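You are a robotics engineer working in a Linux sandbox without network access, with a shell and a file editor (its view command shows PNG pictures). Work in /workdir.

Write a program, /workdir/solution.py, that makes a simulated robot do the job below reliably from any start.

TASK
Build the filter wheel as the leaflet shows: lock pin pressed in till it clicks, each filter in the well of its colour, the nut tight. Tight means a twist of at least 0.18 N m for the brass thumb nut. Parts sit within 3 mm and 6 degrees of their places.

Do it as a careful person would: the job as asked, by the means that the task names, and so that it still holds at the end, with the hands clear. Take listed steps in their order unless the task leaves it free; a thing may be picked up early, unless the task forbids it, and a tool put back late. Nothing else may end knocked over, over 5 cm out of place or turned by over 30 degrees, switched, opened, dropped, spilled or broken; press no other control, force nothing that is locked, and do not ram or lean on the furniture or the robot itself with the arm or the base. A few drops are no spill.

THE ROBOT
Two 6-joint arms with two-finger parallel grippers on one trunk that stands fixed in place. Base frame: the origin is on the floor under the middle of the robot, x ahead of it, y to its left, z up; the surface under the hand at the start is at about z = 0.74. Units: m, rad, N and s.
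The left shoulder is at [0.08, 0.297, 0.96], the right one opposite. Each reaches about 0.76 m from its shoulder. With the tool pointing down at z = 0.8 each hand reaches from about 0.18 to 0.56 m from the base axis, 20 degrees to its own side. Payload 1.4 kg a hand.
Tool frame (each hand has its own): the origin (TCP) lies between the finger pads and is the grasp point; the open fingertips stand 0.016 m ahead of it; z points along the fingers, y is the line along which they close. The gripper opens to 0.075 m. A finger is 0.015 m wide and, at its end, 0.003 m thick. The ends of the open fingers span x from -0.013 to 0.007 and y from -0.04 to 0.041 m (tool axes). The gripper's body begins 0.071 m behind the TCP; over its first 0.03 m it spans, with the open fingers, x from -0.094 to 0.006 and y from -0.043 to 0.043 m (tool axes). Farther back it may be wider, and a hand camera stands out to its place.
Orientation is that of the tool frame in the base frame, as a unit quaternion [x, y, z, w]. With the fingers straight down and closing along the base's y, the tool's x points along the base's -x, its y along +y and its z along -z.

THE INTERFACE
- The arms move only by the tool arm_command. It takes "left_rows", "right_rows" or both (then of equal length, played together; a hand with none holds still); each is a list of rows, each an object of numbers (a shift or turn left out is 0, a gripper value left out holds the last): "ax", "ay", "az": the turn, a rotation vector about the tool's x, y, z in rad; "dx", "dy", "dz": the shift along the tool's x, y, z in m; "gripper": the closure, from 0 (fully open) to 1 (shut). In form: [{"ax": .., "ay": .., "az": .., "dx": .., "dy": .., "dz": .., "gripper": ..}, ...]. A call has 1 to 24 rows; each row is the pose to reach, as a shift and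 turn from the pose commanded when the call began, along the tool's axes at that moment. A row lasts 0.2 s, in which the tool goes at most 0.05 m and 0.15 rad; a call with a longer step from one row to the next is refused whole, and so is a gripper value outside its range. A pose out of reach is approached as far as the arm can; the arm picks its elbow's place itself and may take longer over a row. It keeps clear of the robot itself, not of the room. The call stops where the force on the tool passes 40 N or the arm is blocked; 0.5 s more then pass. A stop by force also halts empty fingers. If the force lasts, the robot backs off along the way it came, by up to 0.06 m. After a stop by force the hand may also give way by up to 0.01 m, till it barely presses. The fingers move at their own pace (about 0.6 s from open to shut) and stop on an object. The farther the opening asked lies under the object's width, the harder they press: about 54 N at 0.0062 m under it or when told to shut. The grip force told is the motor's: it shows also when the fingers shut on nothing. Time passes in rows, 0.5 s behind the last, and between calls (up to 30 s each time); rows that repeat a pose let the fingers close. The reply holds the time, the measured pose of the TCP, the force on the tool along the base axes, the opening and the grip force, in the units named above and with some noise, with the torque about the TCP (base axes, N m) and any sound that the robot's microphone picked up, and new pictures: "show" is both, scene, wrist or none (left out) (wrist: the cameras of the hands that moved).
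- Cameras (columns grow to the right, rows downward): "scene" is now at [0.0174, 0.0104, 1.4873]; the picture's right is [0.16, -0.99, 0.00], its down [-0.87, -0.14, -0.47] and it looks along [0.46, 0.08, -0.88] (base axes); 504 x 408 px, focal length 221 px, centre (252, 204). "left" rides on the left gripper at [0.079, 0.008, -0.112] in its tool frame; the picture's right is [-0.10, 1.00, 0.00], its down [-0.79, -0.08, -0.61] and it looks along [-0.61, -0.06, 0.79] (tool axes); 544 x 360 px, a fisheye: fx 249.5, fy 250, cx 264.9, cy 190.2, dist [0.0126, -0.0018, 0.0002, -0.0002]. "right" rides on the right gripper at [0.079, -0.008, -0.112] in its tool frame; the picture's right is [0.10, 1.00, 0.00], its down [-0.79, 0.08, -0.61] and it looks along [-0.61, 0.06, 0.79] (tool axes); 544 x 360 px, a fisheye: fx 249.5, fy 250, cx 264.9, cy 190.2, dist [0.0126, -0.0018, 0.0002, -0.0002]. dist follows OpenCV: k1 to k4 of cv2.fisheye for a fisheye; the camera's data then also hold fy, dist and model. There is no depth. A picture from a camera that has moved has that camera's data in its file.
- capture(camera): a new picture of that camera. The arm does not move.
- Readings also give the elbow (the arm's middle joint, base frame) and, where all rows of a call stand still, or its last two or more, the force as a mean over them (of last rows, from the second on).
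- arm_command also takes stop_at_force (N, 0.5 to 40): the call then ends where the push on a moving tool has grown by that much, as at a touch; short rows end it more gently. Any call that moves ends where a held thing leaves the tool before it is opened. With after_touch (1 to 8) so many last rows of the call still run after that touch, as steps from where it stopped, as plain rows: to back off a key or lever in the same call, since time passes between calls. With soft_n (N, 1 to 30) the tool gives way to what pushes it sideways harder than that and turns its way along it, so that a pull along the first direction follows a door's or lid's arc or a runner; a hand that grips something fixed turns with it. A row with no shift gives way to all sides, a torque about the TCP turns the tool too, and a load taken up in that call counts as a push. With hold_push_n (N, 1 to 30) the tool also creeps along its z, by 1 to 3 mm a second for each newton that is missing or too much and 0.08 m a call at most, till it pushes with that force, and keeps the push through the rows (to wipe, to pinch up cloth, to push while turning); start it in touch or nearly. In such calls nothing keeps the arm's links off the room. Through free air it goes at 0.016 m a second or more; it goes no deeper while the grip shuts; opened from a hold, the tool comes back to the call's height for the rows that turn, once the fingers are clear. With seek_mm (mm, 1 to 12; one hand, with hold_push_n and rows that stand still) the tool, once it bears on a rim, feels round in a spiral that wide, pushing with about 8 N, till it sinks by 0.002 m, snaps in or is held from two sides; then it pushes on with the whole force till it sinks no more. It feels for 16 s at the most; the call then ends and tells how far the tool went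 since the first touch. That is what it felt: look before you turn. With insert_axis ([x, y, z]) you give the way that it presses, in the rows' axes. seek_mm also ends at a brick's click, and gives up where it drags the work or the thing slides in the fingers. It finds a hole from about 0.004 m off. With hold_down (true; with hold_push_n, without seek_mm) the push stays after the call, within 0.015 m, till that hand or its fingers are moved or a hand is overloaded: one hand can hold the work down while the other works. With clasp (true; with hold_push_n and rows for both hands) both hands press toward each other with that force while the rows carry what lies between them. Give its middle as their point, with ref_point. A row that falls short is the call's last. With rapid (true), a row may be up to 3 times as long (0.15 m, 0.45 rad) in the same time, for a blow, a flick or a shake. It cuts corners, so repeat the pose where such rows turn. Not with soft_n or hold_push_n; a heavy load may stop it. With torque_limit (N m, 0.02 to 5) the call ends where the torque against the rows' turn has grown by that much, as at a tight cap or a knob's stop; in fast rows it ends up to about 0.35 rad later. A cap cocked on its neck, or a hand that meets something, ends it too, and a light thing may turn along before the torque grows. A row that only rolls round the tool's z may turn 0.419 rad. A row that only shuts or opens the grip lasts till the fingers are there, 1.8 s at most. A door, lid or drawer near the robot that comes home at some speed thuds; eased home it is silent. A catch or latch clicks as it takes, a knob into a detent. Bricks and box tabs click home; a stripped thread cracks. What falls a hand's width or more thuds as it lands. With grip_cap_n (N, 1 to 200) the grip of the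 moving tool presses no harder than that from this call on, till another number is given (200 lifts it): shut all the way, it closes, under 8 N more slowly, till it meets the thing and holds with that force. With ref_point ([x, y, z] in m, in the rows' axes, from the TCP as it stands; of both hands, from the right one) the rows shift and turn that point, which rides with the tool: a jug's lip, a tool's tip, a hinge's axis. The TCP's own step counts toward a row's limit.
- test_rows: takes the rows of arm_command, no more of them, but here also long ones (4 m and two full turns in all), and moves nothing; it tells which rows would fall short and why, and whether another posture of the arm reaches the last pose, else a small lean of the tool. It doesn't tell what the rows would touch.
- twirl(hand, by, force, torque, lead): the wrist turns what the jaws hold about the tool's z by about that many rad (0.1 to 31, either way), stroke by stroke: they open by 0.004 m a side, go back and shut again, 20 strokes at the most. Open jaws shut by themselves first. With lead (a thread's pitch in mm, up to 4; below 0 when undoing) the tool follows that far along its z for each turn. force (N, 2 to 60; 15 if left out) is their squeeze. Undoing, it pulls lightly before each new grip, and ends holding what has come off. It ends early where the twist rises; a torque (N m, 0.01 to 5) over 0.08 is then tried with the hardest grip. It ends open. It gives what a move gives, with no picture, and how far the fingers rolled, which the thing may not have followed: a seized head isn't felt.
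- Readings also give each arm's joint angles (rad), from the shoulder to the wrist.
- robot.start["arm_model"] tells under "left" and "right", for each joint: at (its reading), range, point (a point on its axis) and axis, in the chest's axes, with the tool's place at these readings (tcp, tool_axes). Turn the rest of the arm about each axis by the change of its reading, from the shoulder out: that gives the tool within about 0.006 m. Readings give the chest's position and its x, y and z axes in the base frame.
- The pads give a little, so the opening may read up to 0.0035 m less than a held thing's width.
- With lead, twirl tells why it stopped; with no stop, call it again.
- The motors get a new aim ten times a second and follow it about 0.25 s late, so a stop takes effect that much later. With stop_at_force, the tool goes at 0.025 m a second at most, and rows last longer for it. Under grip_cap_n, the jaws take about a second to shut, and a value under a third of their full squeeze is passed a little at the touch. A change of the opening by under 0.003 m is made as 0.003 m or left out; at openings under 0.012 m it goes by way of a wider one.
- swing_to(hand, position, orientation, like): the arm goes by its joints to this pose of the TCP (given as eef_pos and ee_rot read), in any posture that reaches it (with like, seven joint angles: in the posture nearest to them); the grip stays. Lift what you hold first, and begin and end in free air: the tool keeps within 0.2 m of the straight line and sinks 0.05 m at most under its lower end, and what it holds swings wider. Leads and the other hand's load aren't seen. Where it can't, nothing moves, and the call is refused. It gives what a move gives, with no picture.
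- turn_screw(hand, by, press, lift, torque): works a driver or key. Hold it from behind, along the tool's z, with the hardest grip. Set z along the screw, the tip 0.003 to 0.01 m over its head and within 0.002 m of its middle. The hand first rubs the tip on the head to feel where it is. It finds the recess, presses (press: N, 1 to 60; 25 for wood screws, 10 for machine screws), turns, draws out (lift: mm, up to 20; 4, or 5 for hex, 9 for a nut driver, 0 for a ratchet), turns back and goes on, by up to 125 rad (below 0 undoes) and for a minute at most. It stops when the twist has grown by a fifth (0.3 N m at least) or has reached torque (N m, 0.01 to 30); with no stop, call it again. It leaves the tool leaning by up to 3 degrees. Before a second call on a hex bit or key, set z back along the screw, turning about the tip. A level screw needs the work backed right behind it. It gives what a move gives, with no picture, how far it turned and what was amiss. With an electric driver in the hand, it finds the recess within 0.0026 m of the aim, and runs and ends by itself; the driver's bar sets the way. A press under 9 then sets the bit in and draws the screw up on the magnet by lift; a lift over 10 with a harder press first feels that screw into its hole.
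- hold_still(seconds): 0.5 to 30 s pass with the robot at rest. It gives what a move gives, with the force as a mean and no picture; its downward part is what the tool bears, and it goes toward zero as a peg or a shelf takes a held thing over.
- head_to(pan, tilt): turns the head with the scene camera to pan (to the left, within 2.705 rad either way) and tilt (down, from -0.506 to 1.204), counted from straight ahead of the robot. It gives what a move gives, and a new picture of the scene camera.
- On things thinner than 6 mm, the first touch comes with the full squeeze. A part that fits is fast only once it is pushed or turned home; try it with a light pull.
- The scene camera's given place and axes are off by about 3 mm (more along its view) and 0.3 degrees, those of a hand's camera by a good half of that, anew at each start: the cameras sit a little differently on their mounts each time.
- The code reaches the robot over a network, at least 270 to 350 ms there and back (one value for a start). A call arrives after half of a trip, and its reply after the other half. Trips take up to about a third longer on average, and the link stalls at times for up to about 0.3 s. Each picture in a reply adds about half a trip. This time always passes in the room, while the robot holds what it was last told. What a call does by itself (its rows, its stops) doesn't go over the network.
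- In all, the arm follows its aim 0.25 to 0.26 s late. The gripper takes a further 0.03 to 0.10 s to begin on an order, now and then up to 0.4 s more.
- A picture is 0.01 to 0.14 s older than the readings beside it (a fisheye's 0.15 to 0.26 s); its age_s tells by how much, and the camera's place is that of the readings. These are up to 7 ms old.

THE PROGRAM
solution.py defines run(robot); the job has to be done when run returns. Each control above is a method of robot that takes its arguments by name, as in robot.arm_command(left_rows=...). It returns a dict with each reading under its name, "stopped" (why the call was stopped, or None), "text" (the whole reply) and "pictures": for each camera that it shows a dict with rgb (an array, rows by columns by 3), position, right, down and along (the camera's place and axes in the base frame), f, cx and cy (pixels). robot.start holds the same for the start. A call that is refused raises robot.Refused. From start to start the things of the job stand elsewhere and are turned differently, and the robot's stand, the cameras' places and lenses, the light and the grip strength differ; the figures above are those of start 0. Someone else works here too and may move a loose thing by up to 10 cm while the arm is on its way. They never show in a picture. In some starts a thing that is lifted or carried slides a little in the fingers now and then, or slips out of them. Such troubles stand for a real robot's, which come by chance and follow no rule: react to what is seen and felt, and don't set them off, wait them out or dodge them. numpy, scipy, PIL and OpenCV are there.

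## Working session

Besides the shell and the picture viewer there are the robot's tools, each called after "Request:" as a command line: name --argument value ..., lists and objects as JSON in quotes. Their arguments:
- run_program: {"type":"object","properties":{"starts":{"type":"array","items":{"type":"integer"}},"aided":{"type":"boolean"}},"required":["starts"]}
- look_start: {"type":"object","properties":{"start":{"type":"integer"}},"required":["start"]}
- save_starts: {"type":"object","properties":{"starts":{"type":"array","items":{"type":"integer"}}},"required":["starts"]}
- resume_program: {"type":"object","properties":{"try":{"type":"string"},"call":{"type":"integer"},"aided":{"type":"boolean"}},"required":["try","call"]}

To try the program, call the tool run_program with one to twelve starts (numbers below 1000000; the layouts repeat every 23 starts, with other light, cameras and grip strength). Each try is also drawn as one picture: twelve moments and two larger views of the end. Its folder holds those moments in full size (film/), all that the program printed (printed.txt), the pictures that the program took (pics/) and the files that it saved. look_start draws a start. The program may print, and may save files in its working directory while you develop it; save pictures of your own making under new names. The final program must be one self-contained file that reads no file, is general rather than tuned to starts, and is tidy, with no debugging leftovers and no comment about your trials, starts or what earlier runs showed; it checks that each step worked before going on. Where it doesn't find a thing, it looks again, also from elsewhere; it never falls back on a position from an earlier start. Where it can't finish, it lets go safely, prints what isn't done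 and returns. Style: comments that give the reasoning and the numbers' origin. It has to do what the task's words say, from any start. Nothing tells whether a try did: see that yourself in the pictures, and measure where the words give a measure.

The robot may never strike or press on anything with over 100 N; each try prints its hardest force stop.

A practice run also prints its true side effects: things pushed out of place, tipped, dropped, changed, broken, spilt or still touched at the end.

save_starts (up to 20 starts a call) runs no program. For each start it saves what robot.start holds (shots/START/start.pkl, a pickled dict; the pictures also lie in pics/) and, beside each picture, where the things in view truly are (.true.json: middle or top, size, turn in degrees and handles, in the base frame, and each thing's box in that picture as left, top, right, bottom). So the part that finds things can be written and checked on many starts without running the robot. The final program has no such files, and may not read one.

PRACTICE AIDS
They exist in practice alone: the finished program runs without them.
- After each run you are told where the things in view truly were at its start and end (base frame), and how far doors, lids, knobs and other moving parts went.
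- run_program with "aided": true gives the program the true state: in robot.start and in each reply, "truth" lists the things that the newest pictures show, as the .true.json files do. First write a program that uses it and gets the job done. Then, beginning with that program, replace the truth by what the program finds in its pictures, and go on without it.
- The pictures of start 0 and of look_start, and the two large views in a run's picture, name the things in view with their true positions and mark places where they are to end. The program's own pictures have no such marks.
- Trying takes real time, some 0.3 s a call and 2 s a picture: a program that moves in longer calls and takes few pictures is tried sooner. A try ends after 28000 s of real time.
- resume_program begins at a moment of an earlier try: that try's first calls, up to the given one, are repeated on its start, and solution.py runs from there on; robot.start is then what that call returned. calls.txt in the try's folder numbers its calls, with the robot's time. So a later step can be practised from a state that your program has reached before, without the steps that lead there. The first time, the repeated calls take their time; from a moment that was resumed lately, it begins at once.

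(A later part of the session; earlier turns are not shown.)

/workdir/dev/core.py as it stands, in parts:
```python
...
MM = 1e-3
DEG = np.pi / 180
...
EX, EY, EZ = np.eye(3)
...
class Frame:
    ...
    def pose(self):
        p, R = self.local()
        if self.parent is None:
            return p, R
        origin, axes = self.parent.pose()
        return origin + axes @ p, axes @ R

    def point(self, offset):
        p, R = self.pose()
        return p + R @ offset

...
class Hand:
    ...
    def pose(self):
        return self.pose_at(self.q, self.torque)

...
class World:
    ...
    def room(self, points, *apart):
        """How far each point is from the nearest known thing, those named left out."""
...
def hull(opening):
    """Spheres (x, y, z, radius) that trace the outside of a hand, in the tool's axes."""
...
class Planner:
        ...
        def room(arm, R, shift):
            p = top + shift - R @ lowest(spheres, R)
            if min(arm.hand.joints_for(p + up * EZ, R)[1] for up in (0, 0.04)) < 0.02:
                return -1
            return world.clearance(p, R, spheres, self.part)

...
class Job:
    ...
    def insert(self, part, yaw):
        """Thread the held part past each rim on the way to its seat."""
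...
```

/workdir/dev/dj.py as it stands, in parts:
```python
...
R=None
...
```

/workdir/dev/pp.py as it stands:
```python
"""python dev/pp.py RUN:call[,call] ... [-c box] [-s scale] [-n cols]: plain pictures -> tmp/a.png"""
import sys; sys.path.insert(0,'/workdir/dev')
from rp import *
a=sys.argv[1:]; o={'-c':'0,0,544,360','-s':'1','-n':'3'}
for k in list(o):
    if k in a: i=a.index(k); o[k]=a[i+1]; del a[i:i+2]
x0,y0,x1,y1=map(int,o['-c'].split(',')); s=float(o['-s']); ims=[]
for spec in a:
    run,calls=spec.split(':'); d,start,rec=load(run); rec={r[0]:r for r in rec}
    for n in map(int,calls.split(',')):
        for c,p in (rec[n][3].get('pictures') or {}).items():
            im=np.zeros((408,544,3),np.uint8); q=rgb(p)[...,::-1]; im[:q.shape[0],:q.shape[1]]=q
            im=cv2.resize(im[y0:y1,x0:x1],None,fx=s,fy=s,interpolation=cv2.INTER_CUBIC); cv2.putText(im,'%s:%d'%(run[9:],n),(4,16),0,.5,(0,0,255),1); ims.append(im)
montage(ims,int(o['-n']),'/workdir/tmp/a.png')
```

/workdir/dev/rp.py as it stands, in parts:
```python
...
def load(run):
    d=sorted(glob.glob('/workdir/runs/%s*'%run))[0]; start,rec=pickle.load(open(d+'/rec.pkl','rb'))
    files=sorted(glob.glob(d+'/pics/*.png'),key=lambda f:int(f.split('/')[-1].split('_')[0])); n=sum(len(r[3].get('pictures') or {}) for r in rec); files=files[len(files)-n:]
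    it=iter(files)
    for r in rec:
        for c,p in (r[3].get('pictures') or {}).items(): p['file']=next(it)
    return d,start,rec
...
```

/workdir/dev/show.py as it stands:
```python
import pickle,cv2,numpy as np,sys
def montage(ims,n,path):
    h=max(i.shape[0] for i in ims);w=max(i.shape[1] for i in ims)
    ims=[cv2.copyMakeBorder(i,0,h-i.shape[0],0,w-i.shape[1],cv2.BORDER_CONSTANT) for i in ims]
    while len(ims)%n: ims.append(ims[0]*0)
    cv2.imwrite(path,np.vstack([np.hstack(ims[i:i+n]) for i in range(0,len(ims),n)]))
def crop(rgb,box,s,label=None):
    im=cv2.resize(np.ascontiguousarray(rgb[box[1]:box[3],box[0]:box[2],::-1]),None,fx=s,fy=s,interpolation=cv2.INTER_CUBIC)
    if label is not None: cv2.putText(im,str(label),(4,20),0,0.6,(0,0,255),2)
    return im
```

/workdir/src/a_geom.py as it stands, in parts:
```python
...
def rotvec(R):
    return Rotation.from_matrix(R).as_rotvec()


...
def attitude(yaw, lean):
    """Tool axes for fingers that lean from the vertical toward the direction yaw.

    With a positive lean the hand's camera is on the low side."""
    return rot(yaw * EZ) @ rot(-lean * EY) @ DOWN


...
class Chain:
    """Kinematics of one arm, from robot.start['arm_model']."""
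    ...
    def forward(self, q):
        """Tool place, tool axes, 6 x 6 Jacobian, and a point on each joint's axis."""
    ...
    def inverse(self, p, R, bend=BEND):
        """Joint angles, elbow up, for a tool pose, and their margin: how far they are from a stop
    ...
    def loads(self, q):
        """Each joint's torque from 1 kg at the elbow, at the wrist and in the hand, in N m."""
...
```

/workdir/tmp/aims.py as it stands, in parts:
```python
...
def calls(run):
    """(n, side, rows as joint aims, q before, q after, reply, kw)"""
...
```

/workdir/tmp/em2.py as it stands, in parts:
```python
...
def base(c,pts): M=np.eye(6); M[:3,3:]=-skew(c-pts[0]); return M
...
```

```bash
cd /workdir && cat > tmp/a2.py <<'EOF'
import sys; sys.path.insert(0,'/workdir/tmp')
from aims import *
np.set_printoptions(precision=1)
run=sys.argv[1]; want=[int(a) for a in sys.argv[2:]]
for n,s,path,q0,q,r,kw,ch in calls(run):
    if n in want:
        print(n,s,len(path)-1,'q',(q*100).round(0),'move',(path[-1]-q0)*1e3,'went',(q-q0)*1e3,'left',(path[-1]-q)*1e3,'tcp',(ch.forward(path[-1])[0]-ch.forward(q)[0])*1e3,r[s+'_ft_force'])
EOF
python tmp/a2.py 032_start3 12 13 14 15 16 17 18 19 20 21 141 142 143 144 145 146 147 148 149 177 178
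```

```text
12 left 19 q [ 46.  93.  83. 103. 159.  -7.] move [  428.3   491.1 -1271.    779.2   -31.7   -90.1] went [  425.3   494.7 -1276.6   782.    -25.6   -85.8] left [ 3.  -3.6  5.5 -2.8 -6.2 -4.4] tcp [-1.3 -2.   0.3] [-1.5, 1.0, -1.2]
13 left 15 q [ 47.  92.  91.  97. 157.  -8.] move [  4.6  -8.3  61.9 -61.3 -14.   -7.3] went [  5.6  -8.9  71.6 -64.7 -12.5  -7.3] left [-1.   0.5 -9.7  3.4 -1.5 -0. ] tcp [ 1.5 -0.4  2.4] [0.3, 0.1, 0.0]
14 left 22 q [ 46.  94.  96.  91. 157.  -8.] move [ -2.4  21.4  47.6 -38.5  -2.9   0.9] went [ -2.4  15.   58.5 -57.5  -1.5  -1.5] left [  0.    6.4 -10.9  19.   -1.4   2.4] tcp [-2.3  0.8 -0.7] [-3.6, 3.1, -1.4]
15 left 16 q [ 46.  94.  88.  99. 157.  -8.] move [ -1.9  -5.3 -85.7  76.3  -1.1   1.4] went [ -2.7   0.7 -82.2  77.5  -0.5   0.4] left [ 0.8 -6.  -3.6 -1.2 -0.6  1. ] tcp [ 1.3 -1.2  4.1] [1.9, -1.6, -1.0]
16 left 22 q [ 46.  95.  93.  94. 157.  -8.] move [  1.   11.2  60.  -49.4  -1.7   0.7] went [  1.6  12.2  50.  -50.2   0.2   1.5] left [-0.5 -0.9 10.   0.8 -1.9 -0.8] tcp [-2.4  1.2 -2.4] [-0.9, 0.3, -1.1]
17 left 16 q [ 46.  93.  90.  97. 157.  -8.] move [ -3.1 -22.2 -46.2  36.1  -2.4  -3. ] went [ -3.3 -19.1 -33.   30.1  -2.1  -5.3] left [  0.2  -3.1 -13.2   6.   -0.3   2.3] tcp [ 1.7 -1.2  5.2] [1.8, -1.0, 0.0]
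18 left 22 q [ 46.  95.  95.  92. 157.  -8.] move [  0.5  17.9  45.4 -38.4  -0.5   2.9] went [  0.1  13.2  48.  -46.2  -1.9   0.1] left [ 0.4  4.7 -2.5  7.8  1.5  2.8] tcp [-1.6  0.7 -1.9] [1.3, -0.1, -0.5]
19 left 16 q [ 47.  91.  92.  96. 157.  -8.] move [  5.7 -35.8 -24.6  36.5   4.    5.8] went [  5.1 -33.4 -26.1  39.5   4.    7.1] left [ 0.6 -2.4  1.5 -3.   0.  -1.3] tcp [ 0.4 -0.5  0.9] [-2.4, 1.7, -0.7]
20 left 22 q [ 47.  92.  99.  89. 157.  -8.] move [  0.2   8.9  78.1 -61.7  -1.   -0.9] went [  0.3  11.   64.9 -67.8   0.1  -2.7] left [-0.  -2.1 13.2  6.2 -1.1  1.9] tcp [-4.4  1.9 -3. ] [1.4, -0.7, -1.0]
21 left 16 q [ 46.  92.  92.  96. 157.  -9.] move [ -5.3  -5.9 -79.3  75.   -1.9  -3.5] went [ -5.7  -4.6 -67.   70.6  -2.2  -6.7] left [  0.4  -1.3 -12.3   4.5   0.4   3.2] tcp [ 1.7 -1.2  4.1] [1.9, -0.5, -1.2]
141 left 6 q [ 52.  95. 101. 100. 159.  -2.] move [ 12.1  22.9  61.7 -80.3   1.1   3.9] went [  7.8   9.3  70.9 -79.2   0.1   1.8] left [ 4.3 13.6 -9.2 -1.1  1.   2.1] tcp [-0.1 -2.3 -4. ] [-0.4, 0.3, 0.1]
142 left 15 q [ 53.  98. 103.  97. 159.  -2.] move [  8.   26.5  18.2 -38.8   0.6   2.8] went [  8.5  22.9  19.5 -36.4  -0.1   3.6] left [-0.6  3.5 -1.3 -2.4  0.7 -0.7] tcp [ 0.6  0.1 -1.3] [-0.3, -0.3, 0.3]
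143 left 21 q [ 53.  97. 107.  93. 159.  -2.] move [ -2.   28.   34.8 -44.5   1.6  -0.9] went [  0.2  -7.3  39.3 -35.    4.    0.2] left [-2.2 35.3 -4.6 -9.5 -2.4 -1.1] tcp [ -1.3   1.6 -15.2] [-2.2, 1.2, 4.3]
144 left 15 q [ 52.  98. 105.  96. 159.  -2.] move [ -4.2   8.2 -34.   26.6  -2.   -1.7] went [ -4.1   8.5 -24.8  24.3  -2.2  -5.1] left [-0.1 -0.3 -9.1  2.3  0.1  3.4] tcp [ 1.8 -1.2  2.4] [1.8, -0.5, -1.4]
145 left 21 q [ 52.  97. 107.  93. 159.  -2.] move [  0.6  24.6  24.5 -37.9  -0.7   4.3] went [  1.6  -7.9  27.5 -24.5   3.1   7.6] left [ -1.   32.5  -2.9 -13.4  -3.8  -3.3] tcp [ -0.9   0.5 -14.3] [-3.1, 0.0, 3.7]
146 left 15 q [ 52.  97. 104.  96. 159.  -2.] move [ -4.   15.2 -50.7  32.5  -2.1  -5.4] went [ -1.6   5.8 -32.8  27.   -1.1  -3.6] left [ -2.3   9.4 -17.9   5.5  -1.   -1.8] tcp [ 2.7 -0.4  0. ] [-1.0, 0.6, -0.4]
147 left 21 q [ 52.  97. 106.  95. 160.  -2.] move [  0.7  34.5  15.7 -34.5  -1.9  -1.2] went [  2.   -0.1  16.6 -12.5   5.2   1. ] left [ -1.3  34.6  -1.  -22.1  -7.1  -2.2] tcp [ -0.1  -0.5 -15.9] [-2.1, 1.6, 4.6]
148 left 15 q [ 53.  96. 106.  95. 159.  -2.] move [ 0.8 -8.1 -1.6  3.9 -5.9  1.3] went [  1.6 -14.6   5.8   3.8  -4.1   2.6] left [-0.8  6.5 -7.5  0.2 -1.8 -1.3] tcp [ 1.1 -0.5 -1.2] [-1.1, 0.8, -0.2]
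149 left 21 q [ 53.  97. 108.  92. 159.  -2.] move [  0.3  33.1  24.1 -39.5  -2.8  -0.9] went [  1.5   5.6  19.2 -27.8   1.9  -1.5] left [ -1.2  27.5   5.  -11.7  -4.7   0.6] tcp [ -2.8   1.3 -13.9] [-0.5, 0.4, 5.0]
177 left 15 q [  62.   92.  116.  106.  160. -167.] move [  1.   30.7   9.9 -32.5  -7.5  -8.1] went [  3.1  25.6  16.5 -36.1  -7.   -5.9] left [-2.1  5.1 -6.6  3.6 -0.5 -2.2] tcp [ 0.9  0.5 -0.7] [0.4, -0.1, -1.1]
178 left 21 q [  62.   94.  117.  103.  160. -167.] move [ -1.8  36.4  20.4 -30.3  -8.3   0.2] went [ -3.1  23.8  13.1 -28.9   2.   -3.1] left [  1.3  12.6   7.3  -1.4 -10.3   3.3] tcp [-4.7  0.6 -8. ] [-0.5, 0.8, 1.2]
```

```bash
cd /workdir && python dev/pp.py 032_start3:142,143,153,178 -c 60,0,480,330 -s 1.3 -n 2; ./L 032_start3 | sed -n 140,330p | grep -v -E 'above' | cut -c1-130 | head -120
```

```text
  lower #291 bel [-0.3 -0.5 -0.6] t0 true [-0.6 -0.9 -1.2] t2 agr -1.00 lamp 0.70
  seated blue True 0.68 #294 bel [-0.2  0.   0.3] t0 true [-0.5  0.1 -0.2] t0 agr 0.87 lamp 0.78
STEP green #294 err [-1. -0. -3.]
 grip right merit 1.7 tilt 0>0 to [0.58 0.08 0.8 ]
  held #301 lean 50 open 30.3 agr 0.84 err [-1.4  0.8 -2.4] tilt 2 true 0
  lower #307 bel [-1.2  1.8  6.2] t0 true [-2.3  2.7  5.8] t2 agr 0.84 lamp 0.71
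  lower #309 bel [-1.5  1.5  8.5] t4 true [-2.3  2.7  7.8] t3 agr 0.85 lamp 0.70
  lower #311 bel [-0.3  3.4  5.5] t0 true [-1.2  3.6  5.8] t2 agr 0.83 lamp 0.70
  confirm #312 lamp 0.70 [-1.2  1.6 -2.8]
  lower #313 bel [-2.1  0.7  9.1] t4 true [-3.4  1.9  7.8] t4 agr 0.86 lamp 0.69
  lower #315 bel [-3.1  2.   5. ] t0 true [-4.3  3.   4.8] t2 agr 0.83 lamp 0.70
  lower #317 bel [0.7 2.  9.1] t3 true [-0.3  2.5  7.8] t3 agr 0.85 lamp 0.69
>> Setback: the green stays on a rim
RECOVER #317 the green stays on a rim
  lower #323 bel [ -63.1 -184.5  -54.3] t0 true [ -64.1 -183.8  -56.2] t2 agr 0.82 lamp 0.75
STEP green #331 err [-1.  3. -3.]
 grip left merit 2.0 tilt 0>0 to [0.58 0.08 0.8 ]
  held #337 lean 30 open 30.3 agr 0.82 err [-0.7  1.5 -2.4] tilt 1 true 0
  lower #343 bel [-0.6 -0.9 -0.3] t0 true [-0.6 -0.4 -1.2] t0 agr 0.85 lamp 0.82
  seated green True 0.55 #346 bel [ 0.  -0.1 -0.1] t0 true [-0.6 -0.4 -0.2] t0 agr 0.91 lamp 0.82
STEP yellow #346 err [-1.  1. -3.]
 grip left merit 2.0 tilt 0>0 to [0.56 0.03 0.8 ]
  held #354 lean 30 open 30.3 agr 0.85 err [-0.9  1.1 -2.8] tilt 0 true 0
  lower #360 bel [-0.4 -1.1  0.1] t0 true [-1.1 -0.2 -0.2] t0 agr 0.84 lamp 0.83
  seated yellow True 0.63 #363 bel [-0.  -0.3 -0.3] t0 true [-1.2 -1.2 -0.2] t0 agr 0.88 lamp 0.83
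STEP orange #363 err [-0.  2. -3.]
 grip right merit 2.1 tilt 0>0 to [0.51 0.03 0.8 ]
  held #373 lean 30 open 30.3 agr 0.86 err [-1.1  0.8 -2.7] tilt 1 true 0
  lower #379 bel [-0.3 -1.   0.5] t1 true [-0.6 -0.6 -0.2] t1 agr 0.76 lamp 0.80
  seated orange True 0.64 #382 bel [-0.4 -0.4 -0. ] t0 true [-0.6 -0.6 -0.2] t0 agr 0.88 lamp 0.83
STEP red #382 err [-1.  1. -3.]
 grip right merit 2.1 tilt 0>0 to [0.48 0.07 0.8 ]
  held #389 lean 30 open 30.3 agr 0.84 err [-0.6  0.9 -2.9] tilt 1 true 0
  lower #395 bel [0.1 0.1 0.6] t1 true [-0.5 -0.  -0.2] t1 agr 0.77 lamp 0.79
  seated red True 0.72 #398 bel [-0.1  0.1  0.1] t0 true [-0.5 -0.  -0.2] t0 agr 0.87 lamp 0.83
  seated turret True 0.43 #402 bel [-0.1 -0.1 -0.4] t0 true [0.1 0.2 0. ] t0 agr 0.87 lamp 0.85
  seated pin True 0.78 #402 bel [-0.  -0.1  1.1] t0 true [-0.5  0.1  1.5] t0 agr 0.89 lamp 0.85
  seated purple True 0.52 #402 bel [-0.2 -0.1  0.5] t1 true [ 0.  -0.2 -0.2] t0 agr 0.86 lamp 0.85
  seated blue True 0.61 #402 bel [-0.5 -0.1  0.4] t0 true [-0.5  0.1 -0.2] t0 agr 0.88 lamp 0.85
  seated green True 0.53 #402 bel [ 0.1 -0.2  0.2] t0 true [-0.6 -0.4 -0.2] t0 agr 0.92 lamp 0.85
  seated yellow True 0.70 #402 bel [-0.5 -0.3  0. ] t0 true [-1.1 -0.2 -0.2] t0 agr 0.91 lamp 0.85
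  seated orange True 0.69 #402 bel [-0.2 -0.2  0.1] t0 true [-0.5  0.4 -0.2] t0 agr 0.89 lamp 0.85
  seated red True 0.69 #402 bel [-0.   0.1  0. ] t0 true [-0.5 -0.  -0.2] t0 agr 0.88 lamp 0.85
STEP keeper #402 err [-0.  2. -3.]
 grip left merit 2.4 tilt 0>0 to [0.53 0.07 0.82]
  held #409 lean 30 open 38.4 agr 0.85 err [-1.5  1.3 -2.9] tilt 0 true 0
  lower #415 bel [-0.8 -1.1  6.9] t0 true [-1.1 -0.7  6. ] t0 agr 0.80 lamp 0.86
  lower #416 bel [-0.8 -1.   0.8] t0 true [-1.1 -0.7 -0. ] t0 agr 0.80 lamp 0.86
  seated keeper True 0.61 #419 bel [ 0.1 -0.1 -0. ] t0 true [-1.1 -0.7 -0. ] t0 agr 0.84 lamp 0.87
STEP washer #419 err [-1.  2. -3.]
 SLIDE right [-0.04 -0.    0.  ] {'c': array([ 0.76, -0.16,  0.74]), 'yaw': -62.0, 'tilt': 0, 'z': [0.74, 0.75]}
  confirm #426 washer 0.66 [-1.4  2.  -3.5]
  slid [-4.4  1.3 -3.5] {'c': array([ 0.76, -0.16,  0.74]), 'yaw': -62.0, 'tilt': 0, 'z': [0.74, 0.75]}
STEP washer #432 err [-4.  1. -3.]
 SLIDE right [-0.04 -0.    0.  ] {'c': array([ 0.76, -0.16,  0.74]), 'yaw': -62.0, 'tilt': 0, 'z': [0.74, 0.75]}
  slid [-1.3  1.9 -3.5] {'c': array([ 0.72, -0.16,  0.74]), 'yaw': -65.0, 'tilt': 0, 'z': [0.74, 0.75]}
STEP washer #442 err [-1.  2. -3.]
 grip right merit 1.2 tilt 0>0 to [0.53 0.07 0.83]
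  confirm #446 washer 0.61 [-1.2  1.6 -3.6]
  confirm #447 washer 0.61 [-20.   -0.8  -3.6]
>> Setback: the washer is not where it was
RECOVER #450 the washer is not where it was
 LOCATE washer {'c': array([ 0.73, -0.16,  0.74]), 'yaw': -71.0, 'tilt': 0, 'z': [0.74, 0.75]}
  inspect #455 0.95 [ 726.04 -158.53    0.  ] tilt 0
 located [-1.7  0.6 -3. ] tilt 0 {'c': array([ 0.73, -0.16,  0.74]), 'yaw': -71.0, 'tilt': 0, 'z': [0.74, 0.75]}
STEP washer #458 err [-1.  1. -4.]
 grip right merit 1.2 tilt 0>0 to [0.53 0.07 0.83]
  confirm #461 washer 0.59 [-1.5  1.2 -3.5]
  confirm #462 washer 0.59 [-20.5  -4.4  -3.5]
>> Setback: the washer is not where it was
RECOVER #465 the washer is not where it was
 LOCATE washer {'c': array([ 0.73, -0.16,  0.74]), 'yaw': -77.0, 'tilt': 0, 'z': [0.74, 0.75]}
  inspect #470 0.93 [ 730.01 -156.09    0.  ] tilt 0
 located [-1.8  1.4 -3.5] tilt 0 {'c': array([ 0.73, -0.16,  0.74]), 'yaw': -77.0, 'tilt': 0, 'z': [0.74, 0.75]}
STEP washer #473 err [-1.  2. -4.]
 SLIDE right [-0.04 -0.    0.  ] {'c': array([ 0.73, -0.16,  0.74]), 'yaw': -77.0, 'tilt': 0, 'z': [0.74, 0.75]}
  slid [-1.7  2.3 -3.9] {'c': array([ 0.7 , -0.16,  0.74]), 'yaw': -80.0, 'tilt': 0, 'z': [0.74, 0.75]}
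STEP washer #483 err [-2.  2. -4.]
 grip right merit 1.5 tilt 0>0 to [0.53 0.07 0.83]
  confirm #487 washer 0.60 [-1.6  1.9 -4.1]
  confirm #488 washer 0.58 [-22.7  -5.2  -4.1]
>> Setback: the washer is not where it was
RECOVER #491 the washer is not where it was
 LOCATE washer {'c': array([ 0.7 , -0.16,  0.74]), 'yaw': -78.0, 'tilt': 0, 'z': [0.74, 0.75]}
  inspect #496 0.94 [ 700.67 -160.24    0.  ] tilt 0
 located [-1.7  0.9 -3.9] tilt 0 {'c': array([ 0.7 , -0.16,  0.74]), 'yaw': -78.0, 'tilt': 0, 'z': [0.74, 0.75]}
STEP washer #501 err [-1.  1. -4.]
 grip right merit 1.5 tilt 0>0 to [0.53 0.07 0.83]
  confirm #504 washer 0.58 [-1.7  1.2 -4.2]
  confirm #505 washer 0.59 [-22.   -5.5  -4.2]
>> Setback: the washer is not where it was
RECOVER #508 the washer is not where it was
 LOCATE washer {'c': array([ 0.71, -0.16,  0.74]), 'yaw': -77.0, 'tilt': 0, 'z': [0.74, 0.75]}
  inspect #513 0.94 [ 703.6  -161.97    0.  ] tilt 0
 located [-2.   1.  -4.2] tilt 0 {'c': array([ 0.71, -0.16,  0.74]), 'yaw': -77.0, 'tilt': 0, 'z': [0.74, 0.75]}
STEP washer #518 err [-2.  1. -5.]
 grip right merit 1.5 tilt 0>0 to [0.53 0.07 0.83]
  confirm #521 washer 0.58 [-2.   1.3 -4.5]
  confirm #522 washer 0.57 [-21.6  -5.4  -4.5]
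  held #526 lean 50 open 34.7 agr 0.55 err [-6.8  0.7 -4.3] tilt 0 true 0
  lower #531 bel [-2.8  1.2 17.6] t1 true [-6.4  5.9 17. ] t1 agr 0.67 lamp 0.81
  lower #533 bel [-1.   1.8 17.5] t1 true [-4.4  5.7 17. ] t1 agr 0.70 lamp 0.80
  lower #535 bel [-1.9  3.  17.2] t0 true [-5.3  6.8 17. ] t0 agr 0.69 lamp 0.80
  lower #537 bel [-2.1 -1.6 17.2] t0 true [-5.7  2.8 17. ] t1 agr 0.66 lamp 0.79
  lower #539 bel [-3.   1.4 17.1] t0 true [-6.5  4.9 17. ] t1 agr 0.64 lamp 0.80
  lower #541 bel [-0.7  1.4 17.1] t0 true [-4.4  5.7 17. ] t1 agr 0.63 lamp 0.81
>> Setback: the washer stays on a rim
RECOVER #541 the washer stays on a rim
  lower #547 bel [ 297.1 -168.   -68.4] t91 true [ 293.2 -166.4  -74. ] t89 agr 0.79 lamp -1.00
STEP washer #555 err [-1.  0. -5.]
 grip right merit 2.0 tilt -90>0 to [0.53 0.07 0.83]
  held #562 lean -34 open 33.7 agr 0.74 err [-1.3 -0.  -4.1] tilt 91 true 90
  lower #568 bel [-2.5  0.5 16.4] t1 true [-3.   0.5 17. ] t2 agr 0.41 lamp 0.76
  lower #570 bel [-1.9  1.  16.6] t1 true [-2.9  1.5 17. ] t1 agr 0.39 lamp 0.77
  lower #572 bel [-0.3  0.4 15.6] t0 true [-1.   0.3 16. ] t1 agr 0.33 lamp 0.77
  lower #574 bel [-2.5 -2.4 16.6] t1 true [-3.3 -2.5 17. ] t1 agr 0.37 lamp 0.76
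  lower #576 bel [-1.7  2.2 16.5] t1 true [-2.8  2.5 17. ] t1 agr 0.36 lamp 0.78
  lower #578 bel [ 0.7 -0.5  9.8] t0 true [ 0.   0.2 10. ] t1 agr 0.23 lamp 0.77
  lower #579 bel [ 0.6  0.1 -0.3] t0 true [ 0.   0.2 -0. ] t2 agr 0.73 lamp 0.75
  seated washer True 0.46 #582 bel [ 0.3  0.1 -0.4] t0 true [ 0.   0.2 -0. ] t0 agr 0.84 lamp 0.82
```

View /workdir/tmp/a.png

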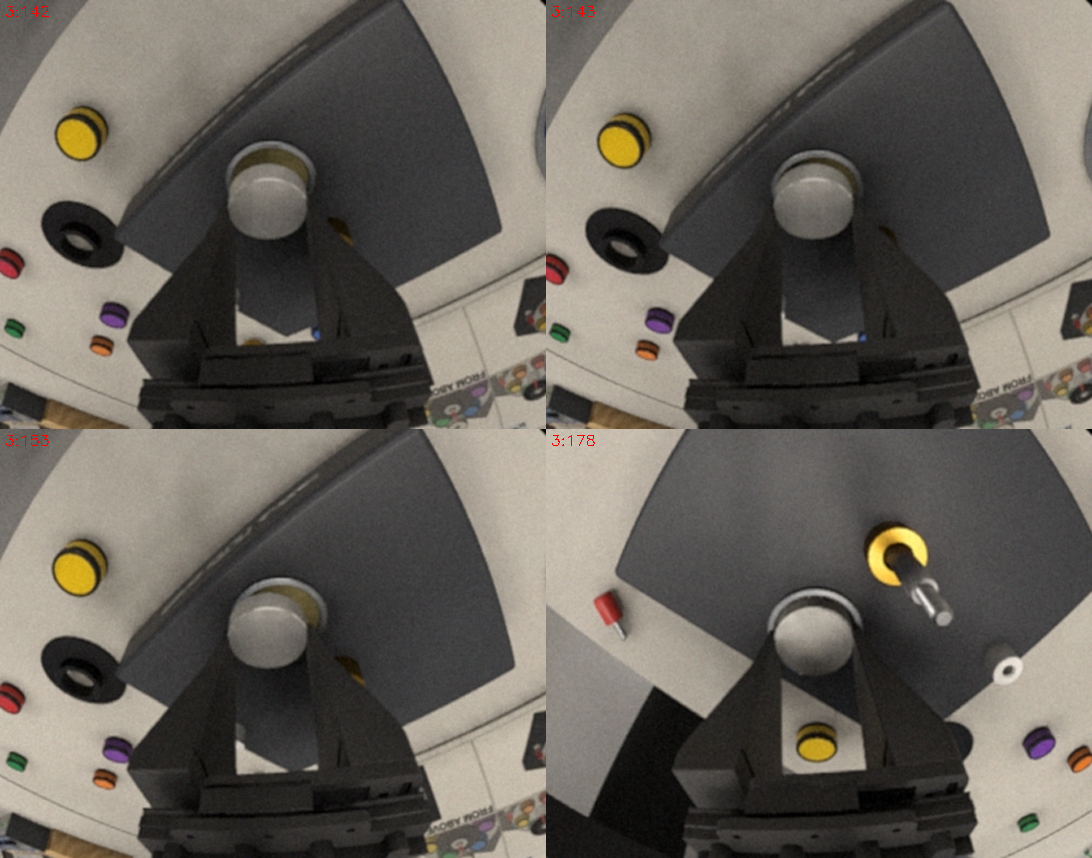

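```bash
cd /workdir && cat > tmp/s1.py <<'EOF'
import sys; sys.path.insert(0,'/workdir/dev')
from rp import *
for run,ns in (('032_start3',(143,145,147,149,153,307,309,311,313,315,317)),('032_start2',range(100,200))):
  for e in pickle.load(open('tmp/ds/%s.pkl'%run,'rb')):
    if e['n'] in ns and (e['held']=='purple' or run[-1]=='3'):
        W=pickle.loads(e['W']); W.belief.x=e['x']; h=W.hands[e['side']]; p,R=h.pose(); L=W.parts['lamp']
        tip=(L.point(104*MM*EZ)-p)@R; part=W.parts[e['held']]
        pts=p+hull(h.opening)[:,:3]@R.T; room=W.room(pts,part)-hull(h.opening)[:,3]
        print(e['n'],e['held'],'open %.1f'%(h.opening*1e3),'stud in tool',tip*1e3,'gap',np.array([s.gap(tip[None])[0] for s in h.solids])*1e3,'hull room %.1f'%(room.min()*1e3),hull(h.opening)[room.argmin()]*1e3,'off',(L.pose()[1].T@(part.pose()[0]-L.point(SEATS[part.name][0])))*1e3)
EOF
python tmp/s1.py | cut -c1-230; python dev/pp.py 032_start3:307,309 -c 60,0,480,330 -s 1.3 -n 2
```

```text
143 diffuser open 34.3 stud in tool [-48.07  32.43 -27.72] gap [49.58 49.58  4.63  2.95 29.28] hull room 4.8 [-39.89  29.73 -23.     0.  ] off [-0.12 -2.84  8.14]
145 diffuser open 34.3 stud in tool [-48.95  31.4  -28.33] gap [48.55 48.55  3.51  3.2  28.67] hull room 4.6 [-48.84  33.85 -33.     0.  ] off [-1.31 -2.89  7.45]
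147 diffuser open 34.3 stud in tool [-48.21  30.31 -27.39] gap [47.46 47.46  3.28  3.28 29.61] hull room 4.6 [-39.89  29.73 -23.     0.  ] off [-2.28 -1.99  8.74]
149 diffuser open 34.3 stud in tool [-49.14  32.59 -28.79] gap [49.74 49.74  4.6   3.04 28.21] hull room 4.1 [-48.84  33.85 -33.     0.  ] off [-0.5  -3.39  6.63]
153 diffuser open 34.3 stud in tool [-45.88  36.33 -32.81] gap [53.48 53.48  7.59  2.37 24.19] hull room 1.1 [-48.84  33.85 -33.     0.  ] off [ 5.11 -2.86  3.64]
307 green open 30.3 stud in tool [  7.79  28.74 -42.11] gap [43.89 43.89  1.19  1.19 14.89] hull room 5.5 [  6.6   31.85 -33.     0.  ] off [-1.16  1.76  6.21]
309 green open 30.3 stud in tool [  7.62  28.58 -41.25] gap [43.73 43.73  1.02  1.02 15.75] hull room 4.9 [  6.6   31.85 -33.     0.  ] off [-1.72  1.91  8.55]
311 green open 30.3 stud in tool [  7.74  30.43 -43.27] gap [45.58 45.58  1.94  1.14 13.73] hull room 3.9 [  6.6   36.79 -45.     0.  ] off [-0.25  3.39  5.5 ]
313 green open 30.3 stud in tool [  7.62  27.44 -40.77] gap [42.59 42.59  1.02  1.02 16.23] hull room 5.1 [  6.6   31.85 -33.     0.  ] off [-2.34  1.08  9.15]
315 green open 30.3 stud in tool [  7.72  27.18 -43.97] gap [42.33 42.33  1.12  1.12 13.03] hull room 6.4 [ 6.6  17.89 16.8   0.  ] off [-3.11  1.91  5.03]
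317 green open 30.3 stud in tool [  7.61  30.42 -40.53] gap [45.57 45.57  2.4   1.01 16.47] hull room 3.8 [  6.6   31.85 -33.     0.  ] off [0.46 2.32 9.11]
108 purple open 30.8 stud in tool [   9.9   265.86 -139.83] gap [281.26 281.26 226.46 226.46 210.86] hull room 26.7 [  82.    8. -114.   24.] off [-196.35  191.41  -55.73]
109 purple open 30.8 stud in tool [  27.65  265.29 -123.47] gap [280.69 280.69 225.89 225.89 210.29] hull room 40.0 [  82.    8. -114.   24.] off [-194.18  192.    -33.23]
112 purple open 30.8 stud in tool [ 25.33  29.18 -29.29] gap [44.58 44.58 18.73 18.73 27.71] hull room 17.3 [  6.6   27.98 -23.     0.  ] off [-3.5   0.68 26.26]
113 purple open 30.8 stud in tool [ 13.07  25.47 -36.55] gap [40.87 40.87  6.47  6.47 20.45] hull room 7.1 [  6.6  32.1 -33.    0. ] off [ 1.7   0.26 12.29]
114 purple open 30.8 stud in tool [  7.68  26.1  -42.91] gap [41.5  41.5   1.08  1.08 14.09] hull room 5.2 [  6.6  -18.14  16.8    0.  ] off [ 0.08 -0.95  4.96]
115 purple open 30.8 stud in tool [ 10.71  25.91 -38.24] gap [41.31 41.31  4.11  4.11 18.76] hull room 6.1 [  6.6  32.1 -33.    0. ] off [ 0.98 -0.06 10.6 ]
116 purple open 30.8 stud in tool [  7.58  26.36 -43.16] gap [41.76 41.76  0.98  0.98 13.84] hull room 5.8 [  6.6  -18.14  16.8    0.  ] off [-0.5  -1.67  5.64]
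117 purple open 30.8 stud in tool [ 10.    26.99 -39.43] gap [42.39 42.39  3.4   3.4  17.57] hull room 5.8 [  6.6  32.1 -33.    0. ] off [-0.12  0.2   9.29]
118 purple open 30.8 stud in tool [  7.53  27.73 -44.08] gap [43.13 43.13  0.93  0.93 12.92] hull room 5.3 [  6.6  -18.14  16.8    0.  ] off [-1.97 -1.7   5.13]
119 purple open 30.8 stud in tool [  7.78  25.83 -37.27] gap [41.23 41.23  1.18  1.18 19.73] hull room 4.4 [  6.6  32.1 -33.    0. ] off [2.34 2.31 9.2 ]
120 purple open 30.8 stud in tool [  7.56  26.03 -41.79] gap [41.43 41.43  0.96  0.96 15.21] hull room 6.6 [  6.6  32.1 -33.    0. ] off [ 0.08 -1.02  6.92]
121 purple open 30.8 stud in tool [ 10.91  25.26 -39.23] gap [40.66 40.66  4.31  4.31 17.77] hull room 7.2 [  6.6  32.1 -33.    0. ] off [ 1.2  -0.92 10.12]
122 purple open 30.8 stud in tool [  7.53  24.6  -44.1 ] gap [40.   40.    0.93  0.93 12.9 ] hull room 5.2 [ 6.6  18.14 16.8   0.  ] off [ 0.76 -2.92  4.99]
123 purple open 30.8 stud in tool [ 11.01  27.24 -35.99] gap [42.64 42.64  4.41  4.41 21.01] hull room 4.3 [  6.6  32.1 -33.    0. ] off [ 0.76  2.1  12.26]
124 purple open 30.8 stud in tool [  7.48  27.59 -41.94] gap [42.99 42.99  0.88  0.88 15.06] hull room 5.7 [  6.6  32.1 -33.    0. ] off [-0.91  0.03  6.29]
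126 purple open 30.8 stud in tool [ 23.76  27.23 -26.13] gap [42.63 42.63 17.16 17.16 30.87] hull room 15.3 [  6.6   27.98 -23.     0.  ] off [ 0.5   1.69 28.12]
129 purple open 30.8 stud in tool [  -6.47 -181.32  -73.67] gap [145.03 141.92 196.72 196.72 126.32] hull room 25.8 [-18.41 -20.92   1.     0.  ] off [196.25 -89.77 -27.29]
130 purple open 30.8 stud in tool [ -27.46 -182.53  -92.89] gap [143.13 143.13 197.93 197.93 127.53] hull room 23.8 [-32.14 -27.98 -23.     0.  ] off [198.11 -89.77 -55.34]
154 purple open 30.8 stud in tool [ -71.65 -156.1   -58.95] gap [122.73 116.7  171.5  171.5  101.1 ] hull room 21.4 [  6.6 -32.1 -33.    0. ] off [ 120.26 -118.14  -56.2 ]
155 purple open 30.8 stud in tool [ -64.52 -156.06  -35.05] gap [126.84 116.66 171.46 171.46 101.06] hull room 30.1 [  6.6  -24.27 -14.     0.  ] off [ 122.46 -117.83  -30.62]
158 purple open 30.8 stud in tool [ 40.98 -35.49  -9.34] gap [34.38 34.38 50.89 50.89 47.66] hull room 30.2 [  6.6  -19.69   8.     0.  ] off [-1.95 -2.59 29.97]
159 purple open 30.8 stud in tool [ 32.54 -33.1  -24.89] gap [25.94 25.94 48.5  48.5  32.11] hull room 12.6 [ 6.6  18.14 16.8   0.  ] off [ 1.13 -0.14 11.76]
160 purple open 30.4 stud in tool [ 29.25 -33.66 -36.31] gap [22.65 22.65 48.86 48.86 20.69] hull room 1.1 [ 6.6  17.94 16.8   0.  ] off [ 0.18 -0.75  0.2 ]
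```

View /workdir/tmp/a.png

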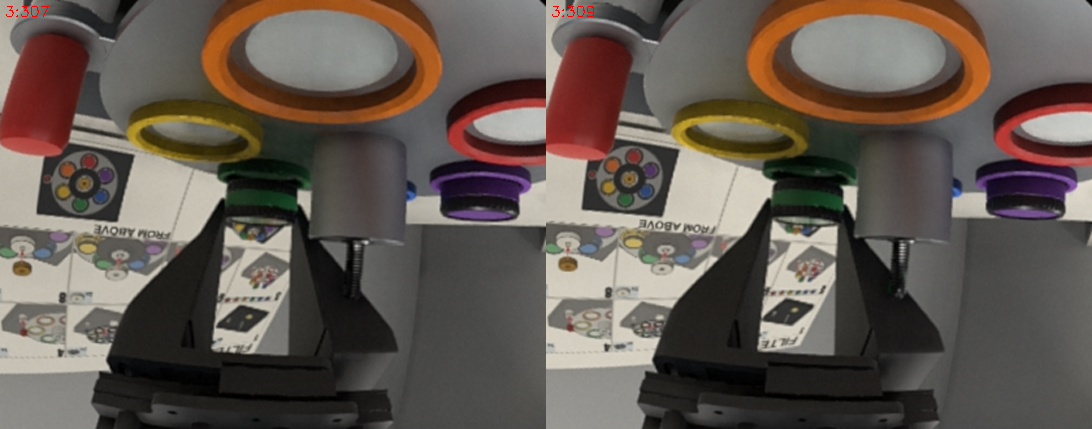

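```bash
cd /workdir && cat > solution.py <<'EOF'
import sys; sys.path.insert(0,'/workdir/dev')
from dv import *
@guarded
def run(robot):
    ch={s:Chain(robot.start,s) for s in('left','right')}; aim={s:ch[s].home.copy() for s in ch}; rng=np.random.default_rng(0); out=[]
    def send(paths):
        kw={}
        for s,path in paths.items():
            p,R=ch[s].forward(aim[s])[:2]; rows=[]
            for q in path:
                a,b=ch[s].forward(q)[:2]; rows.append(dict(zip(('dx','dy','dz','ax','ay','az'),np.r_[(a-p)@R,rotvec(R.T@b)].tolist())))
            kw[s+'_rows']=rows; aim[s]=path[-1]
        r=robot.arm_command(**kw); o={}
        for s in ch:
            ang=np.array(r[s+'_joint angles'])[Chain.JOINTS]; o[s]=ch[s].inverse(np.array(r[s+'_eef_pos']),ch[s].forward(ang)[1],0)[0]
        return o
    def shake(q0,q1,gain,n,hold=1,end=0):
        rows=list(np.linspace(q0,q1,5)[1:])+[q1]*(n-3)
        return [q+gain*Chain.STICK*(-1)**(k//hold)*(1-(k//hold*hold)/n) for k,q in enumerate(rows)]+[q1]
    for reach,lean in ((0.52,20),(0.52,45),(0.38,10)):
        R=attitude(0,lean*DEG); base={s:ch[s].shoulder*[1,1,0]+[reach,0,0.88] for s in ch}
        send({s:list(np.linspace(aim[s],ch[s].inverse(base[s],R)[0],21)[1:]) for s in ch})
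        for trial in range(7):
            for name,gain,n,hold in (('g2',2,12,1),('g3',3,12,1),('g4',4,16,1),('g3n20',3,20,1),('slow',1.8,20,2),('plain',3,12,1),('dith',3,12,1),('dith2',3,12,1)):
                d=rng.uniform(-8,8,3)*MM; t={s:ch[s].inverse(base[s]+d,R)[0] for s in ch}; low={s:ch[s].inverse(base[s]+d-5*MM*EZ,R)[0] for s in ch}
                if name=='plain': paths={s:shake(aim[s],t[s],gain,n)[:-1]+list(np.linspace(t[s],low[s],7)[1:]) for s in ch}
                elif name.startswith('dith'):
                    paths={}; top,rest=(3,1.0) if name=='dith' else (3,1.8)
                    for s in ch:
                        rows=list(np.linspace(aim[s],t[s],5)[1:])+[t[s]]*4+list(np.linspace(t[s],low[s],11)[1:])
                        amp=np.r_[np.linspace(top,rest,8),[rest]*8,rest*.6,rest*.3]
                        paths[s]=[q+a*Chain.STICK*(-1)**k for k,(q,a) in enumerate(zip(rows,amp))]+[low[s]]
                else: paths={s:shake(aim[s],t[s],gain,n,hold) for s in ch}
                o=send(paths)
                for s in ch: out.append((reach,lean,name,s,aim[s]-o[s],ch[s].forward(aim[s])[0]-ch[s].forward(o[s])[0]))
        pickle.dump(out,open('out.pkl','wb'))
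    print('done')
EOF
```

```text
(no output)
```

Request:
run_program --starts '[3,14,2]'

```text
start 3: the program ran to its end; ended at 782 s after 171 calls; force stops 0; side effects: none; picture: runs/033_start3/film.png
truly, at the start (base frame, m): filter viewer lamp middle [0.529, 0.069, 0.792], turned -84.0 degrees; opal diffuser middle [0.463, 0.498, 0.746], turned -121.0 degrees; brass collar middle [0.421, 0.294, 0.747], turned 22.0 degrees; filter turret middle [0.581, 0.322, 0.757], turned 103.0 degrees; red filter cell middle [0.41, -0.203, 0.748], turned -71.0 degrees; orange filter cell middle [0.567, -0.267, 0.748], turned 70.0 degrees; yellow filter cell middle [0.396, -0.015, 0.748], turned 12.0 degrees; green filter cell middle [0.467, -0.371, 0.748], turned -11.0 degrees; blue filter cell middle [0.682, -0.007, 0.748], turned 61.0 degrees; purple filter cell middle [0.533, -0.177, 0.748], turned 178.0 degrees; keeper ring middle [0.448, -0.105, 0.747], turned -89.0 degrees; thick washer middle [0.757, -0.159, 0.745], turned -62.0 degrees; brass thumb nut middle [0.675, -0.098, 0.747], turned -96.0 degrees; lock pin middle [0.384, 0.157, 0.747], turned -121.0 degrees
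truly, at the end (base frame, m): filter viewer lamp middle [0.529, 0.069, 0.792], turned -84.0 degrees; opal diffuser middle [0.463, 0.498, 0.746], turned -121.0 degrees; brass collar middle [0.421, 0.294, 0.747], turned 22.0 degrees; filter turret middle [0.581, 0.322, 0.757], turned 103.0 degrees; red filter cell middle [0.41, -0.203, 0.748], turned -71.0 degrees; orange filter cell middle [0.567, -0.267, 0.748], turned 70.0 degrees; yellow filter cell middle [0.396, -0.015, 0.748], turned 12.0 degrees; green filter cell middle [0.467, -0.371, 0.748], turned -11.0 degrees; blue filter cell middle [0.682, -0.007, 0.748], turned 61.0 degrees; purple filter cell middle [0.533, -0.177, 0.748], turned 178.0 degrees; keeper ring middle [0.448, -0.105, 0.747], turned -89.0 degrees; thick washer middle [0.757, -0.159, 0.745], turned -62.0 degrees; brass thumb nut middle [0.675, -0.098, 0.747], turned -96.0 degrees; lock pin middle [0.384, 0.157, 0.747], turned -121.0 degrees; pin holder middle [0.425, 0.425, 0.75], turned -90.0 degrees; leaflet middle [0.837, 0.141, 0.873], turned -87.0 degrees
done

start 14: the program ran to its end; ended at 779 s after 171 calls; force stops 0; side effects: none; picture: runs/033_start14/film.png
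truly, at the start (base frame, m): filter viewer lamp middle [0.51, -0.012, 0.792], turned -90.0 degrees; opal diffuser middle [0.438, 0.138, 0.746], turned 25.0 degrees; brass collar middle [0.52, 0.453, 0.747], turned 11.0 degrees; filter turret middle [0.582, 0.254, 0.757], turned 69.0 degrees; red filter cell middle [0.581, -0.202, 0.748], turned 17.0 degrees; orange filter cell middle [0.638, -0.063, 0.748], turned 95.0 degrees; yellow filter cell middle [0.522, -0.241, 0.748], turned 42.0 degrees; green filter cell middle [0.607, -0.34, 0.748], turned -158.0 degrees; blue filter cell middle [0.671, -0.001, 0.748], turned -174.0 degrees; purple filter cell middle [0.38, -0.087, 0.748], turned -174.0 degrees; keeper ring middle [0.416, -0.232, 0.747], turned -94.0 degrees; thick washer middle [0.382, -0.324, 0.745], turned 46.0 degrees; brass thumb nut middle [0.548, -0.316, 0.747], turned 57.0 degrees; lock pin middle [0.446, 0.434, 0.747], turned -130.0 degrees; pin holder middle [0.425, 0.325, 0.75], turned -90.0 degrees
truly, at the end (base frame, m): filter viewer lamp middle [0.51, -0.012, 0.792], turned -90.0 degrees; opal diffuser middle [0.438, 0.138, 0.746], turned 25.0 degrees; brass collar middle [0.52, 0.453, 0.747], turned 11.0 degrees; filter turret middle [0.582, 0.254, 0.757], turned 69.0 degrees; red filter cell middle [0.581, -0.202, 0.748], turned 17.0 degrees; orange filter cell middle [0.638, -0.063, 0.748], turned 95.0 degrees; yellow filter cell middle [0.522, -0.241, 0.748], turned 42.0 degrees; green filter cell middle [0.607, -0.34, 0.748], turned -158.0 degrees; blue filter cell middle [0.671, -0.001, 0.748], turned -174.0 degrees; purple filter cell middle [0.38, -0.087, 0.748], turned -174.0 degrees; keeper ring middle [0.416, -0.232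, 0.747], turned -94.0 degrees; thick washer middle [0.382, -0.324, 0.745], turned 46.0 degrees; brass thumb nut middle [0.548, -0.316, 0.747], turned 57.0 degrees; lock pin middle [0.446, 0.434, 0.747], turned -130.0 degrees; pin holder middle [0.425, 0.325, 0.75], turned -90.0 degrees
done

start 2: the program ran to its end; ended at 773 s after 171 calls; force stops 0; side effects: none; picture: runs/033_start2/film.png
truly, at the start (base frame, m): filter viewer lamp middle [0.469, 0.117, 0.792], turned 169.0 degrees; opal diffuser middle [0.354, 0.337, 0.746], turned 56.0 degrees; brass collar middle [0.464, 0.552, 0.747], turned -87.0 degrees; filter turret middle [0.53, 0.427, 0.757], turned 15.0 degrees; red filter cell middle [0.415, -0.052, 0.748], turned -152.0 degrees; orange filter cell middle [0.476, -0.035, 0.748], turned -92.0 degrees; yellow filter cell middle [0.568, -0.081, 0.748], turned -156.0 degrees; green filter cell middle [0.387, -0.133, 0.748], turned 177.0 degrees; blue filter cell middle [0.461, -0.112, 0.748], turned 121.0 degrees; purple filter cell middle [0.676, -0.091, 0.748], turned -174.0 degrees; keeper ring middle [0.521, -0.343, 0.747], turned 155.0 degrees; thick washer middle [0.353, -0.21, 0.745], turned 20.0 degrees; brass thumb nut middle [0.48, -0.251, 0.747], turned 30.0 degrees; lock pin middle [0.339, 0.266, 0.747], turned -160.0 degrees; pin holder middle [0.375, 0.475, 0.75], turned -90.0 degrees
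truly, at the end (base frame, m): filter viewer lamp middle [0.469, 0.117, 0.792], turned 169.0 degrees; opal diffuser middle [0.354, 0.337, 0.746], turned 56.0 degrees; brass collar middle [0.464, 0.552, 0.747], turned -87.0 degrees; filter turret middle [0.53, 0.427, 0.757], turned 15.0 degrees; red filter cell middle [0.415, -0.052, 0.748], turned -152.0 degrees; orange filter cell middle [0.476, -0.035, 0.748], turned -92.0 degrees; yellow filter cell middle [0.568, -0.081, 0.748], turned -156.0 degrees; green filter cell middle [0.387, -0.133, 0.748], turned 177.0 degrees; blue filter cell middle [0.461, -0.112, 0.748], turned 121.0 degrees; purple filter cell middle [0.676, -0.091, 0.748], turned -174.0 degrees; keeper ring middle [0.521, -0.343, 0.747], turned 155.0 degrees; thick washer middle [0.353, -0.21, 0.745], turned 20.0 degrees; brass thumb nut middle [0.48, -0.251, 0.747], turned 30.0 degrees; lock pin middle [0.339, 0.266, 0.747], turned -160.0 degrees; pin holder middle [0.375, 0.475, 0.75], turned -90.0 degrees; leaflet middle [0.79, 0.204, 0.873], turned -81.0 degrees
done
```

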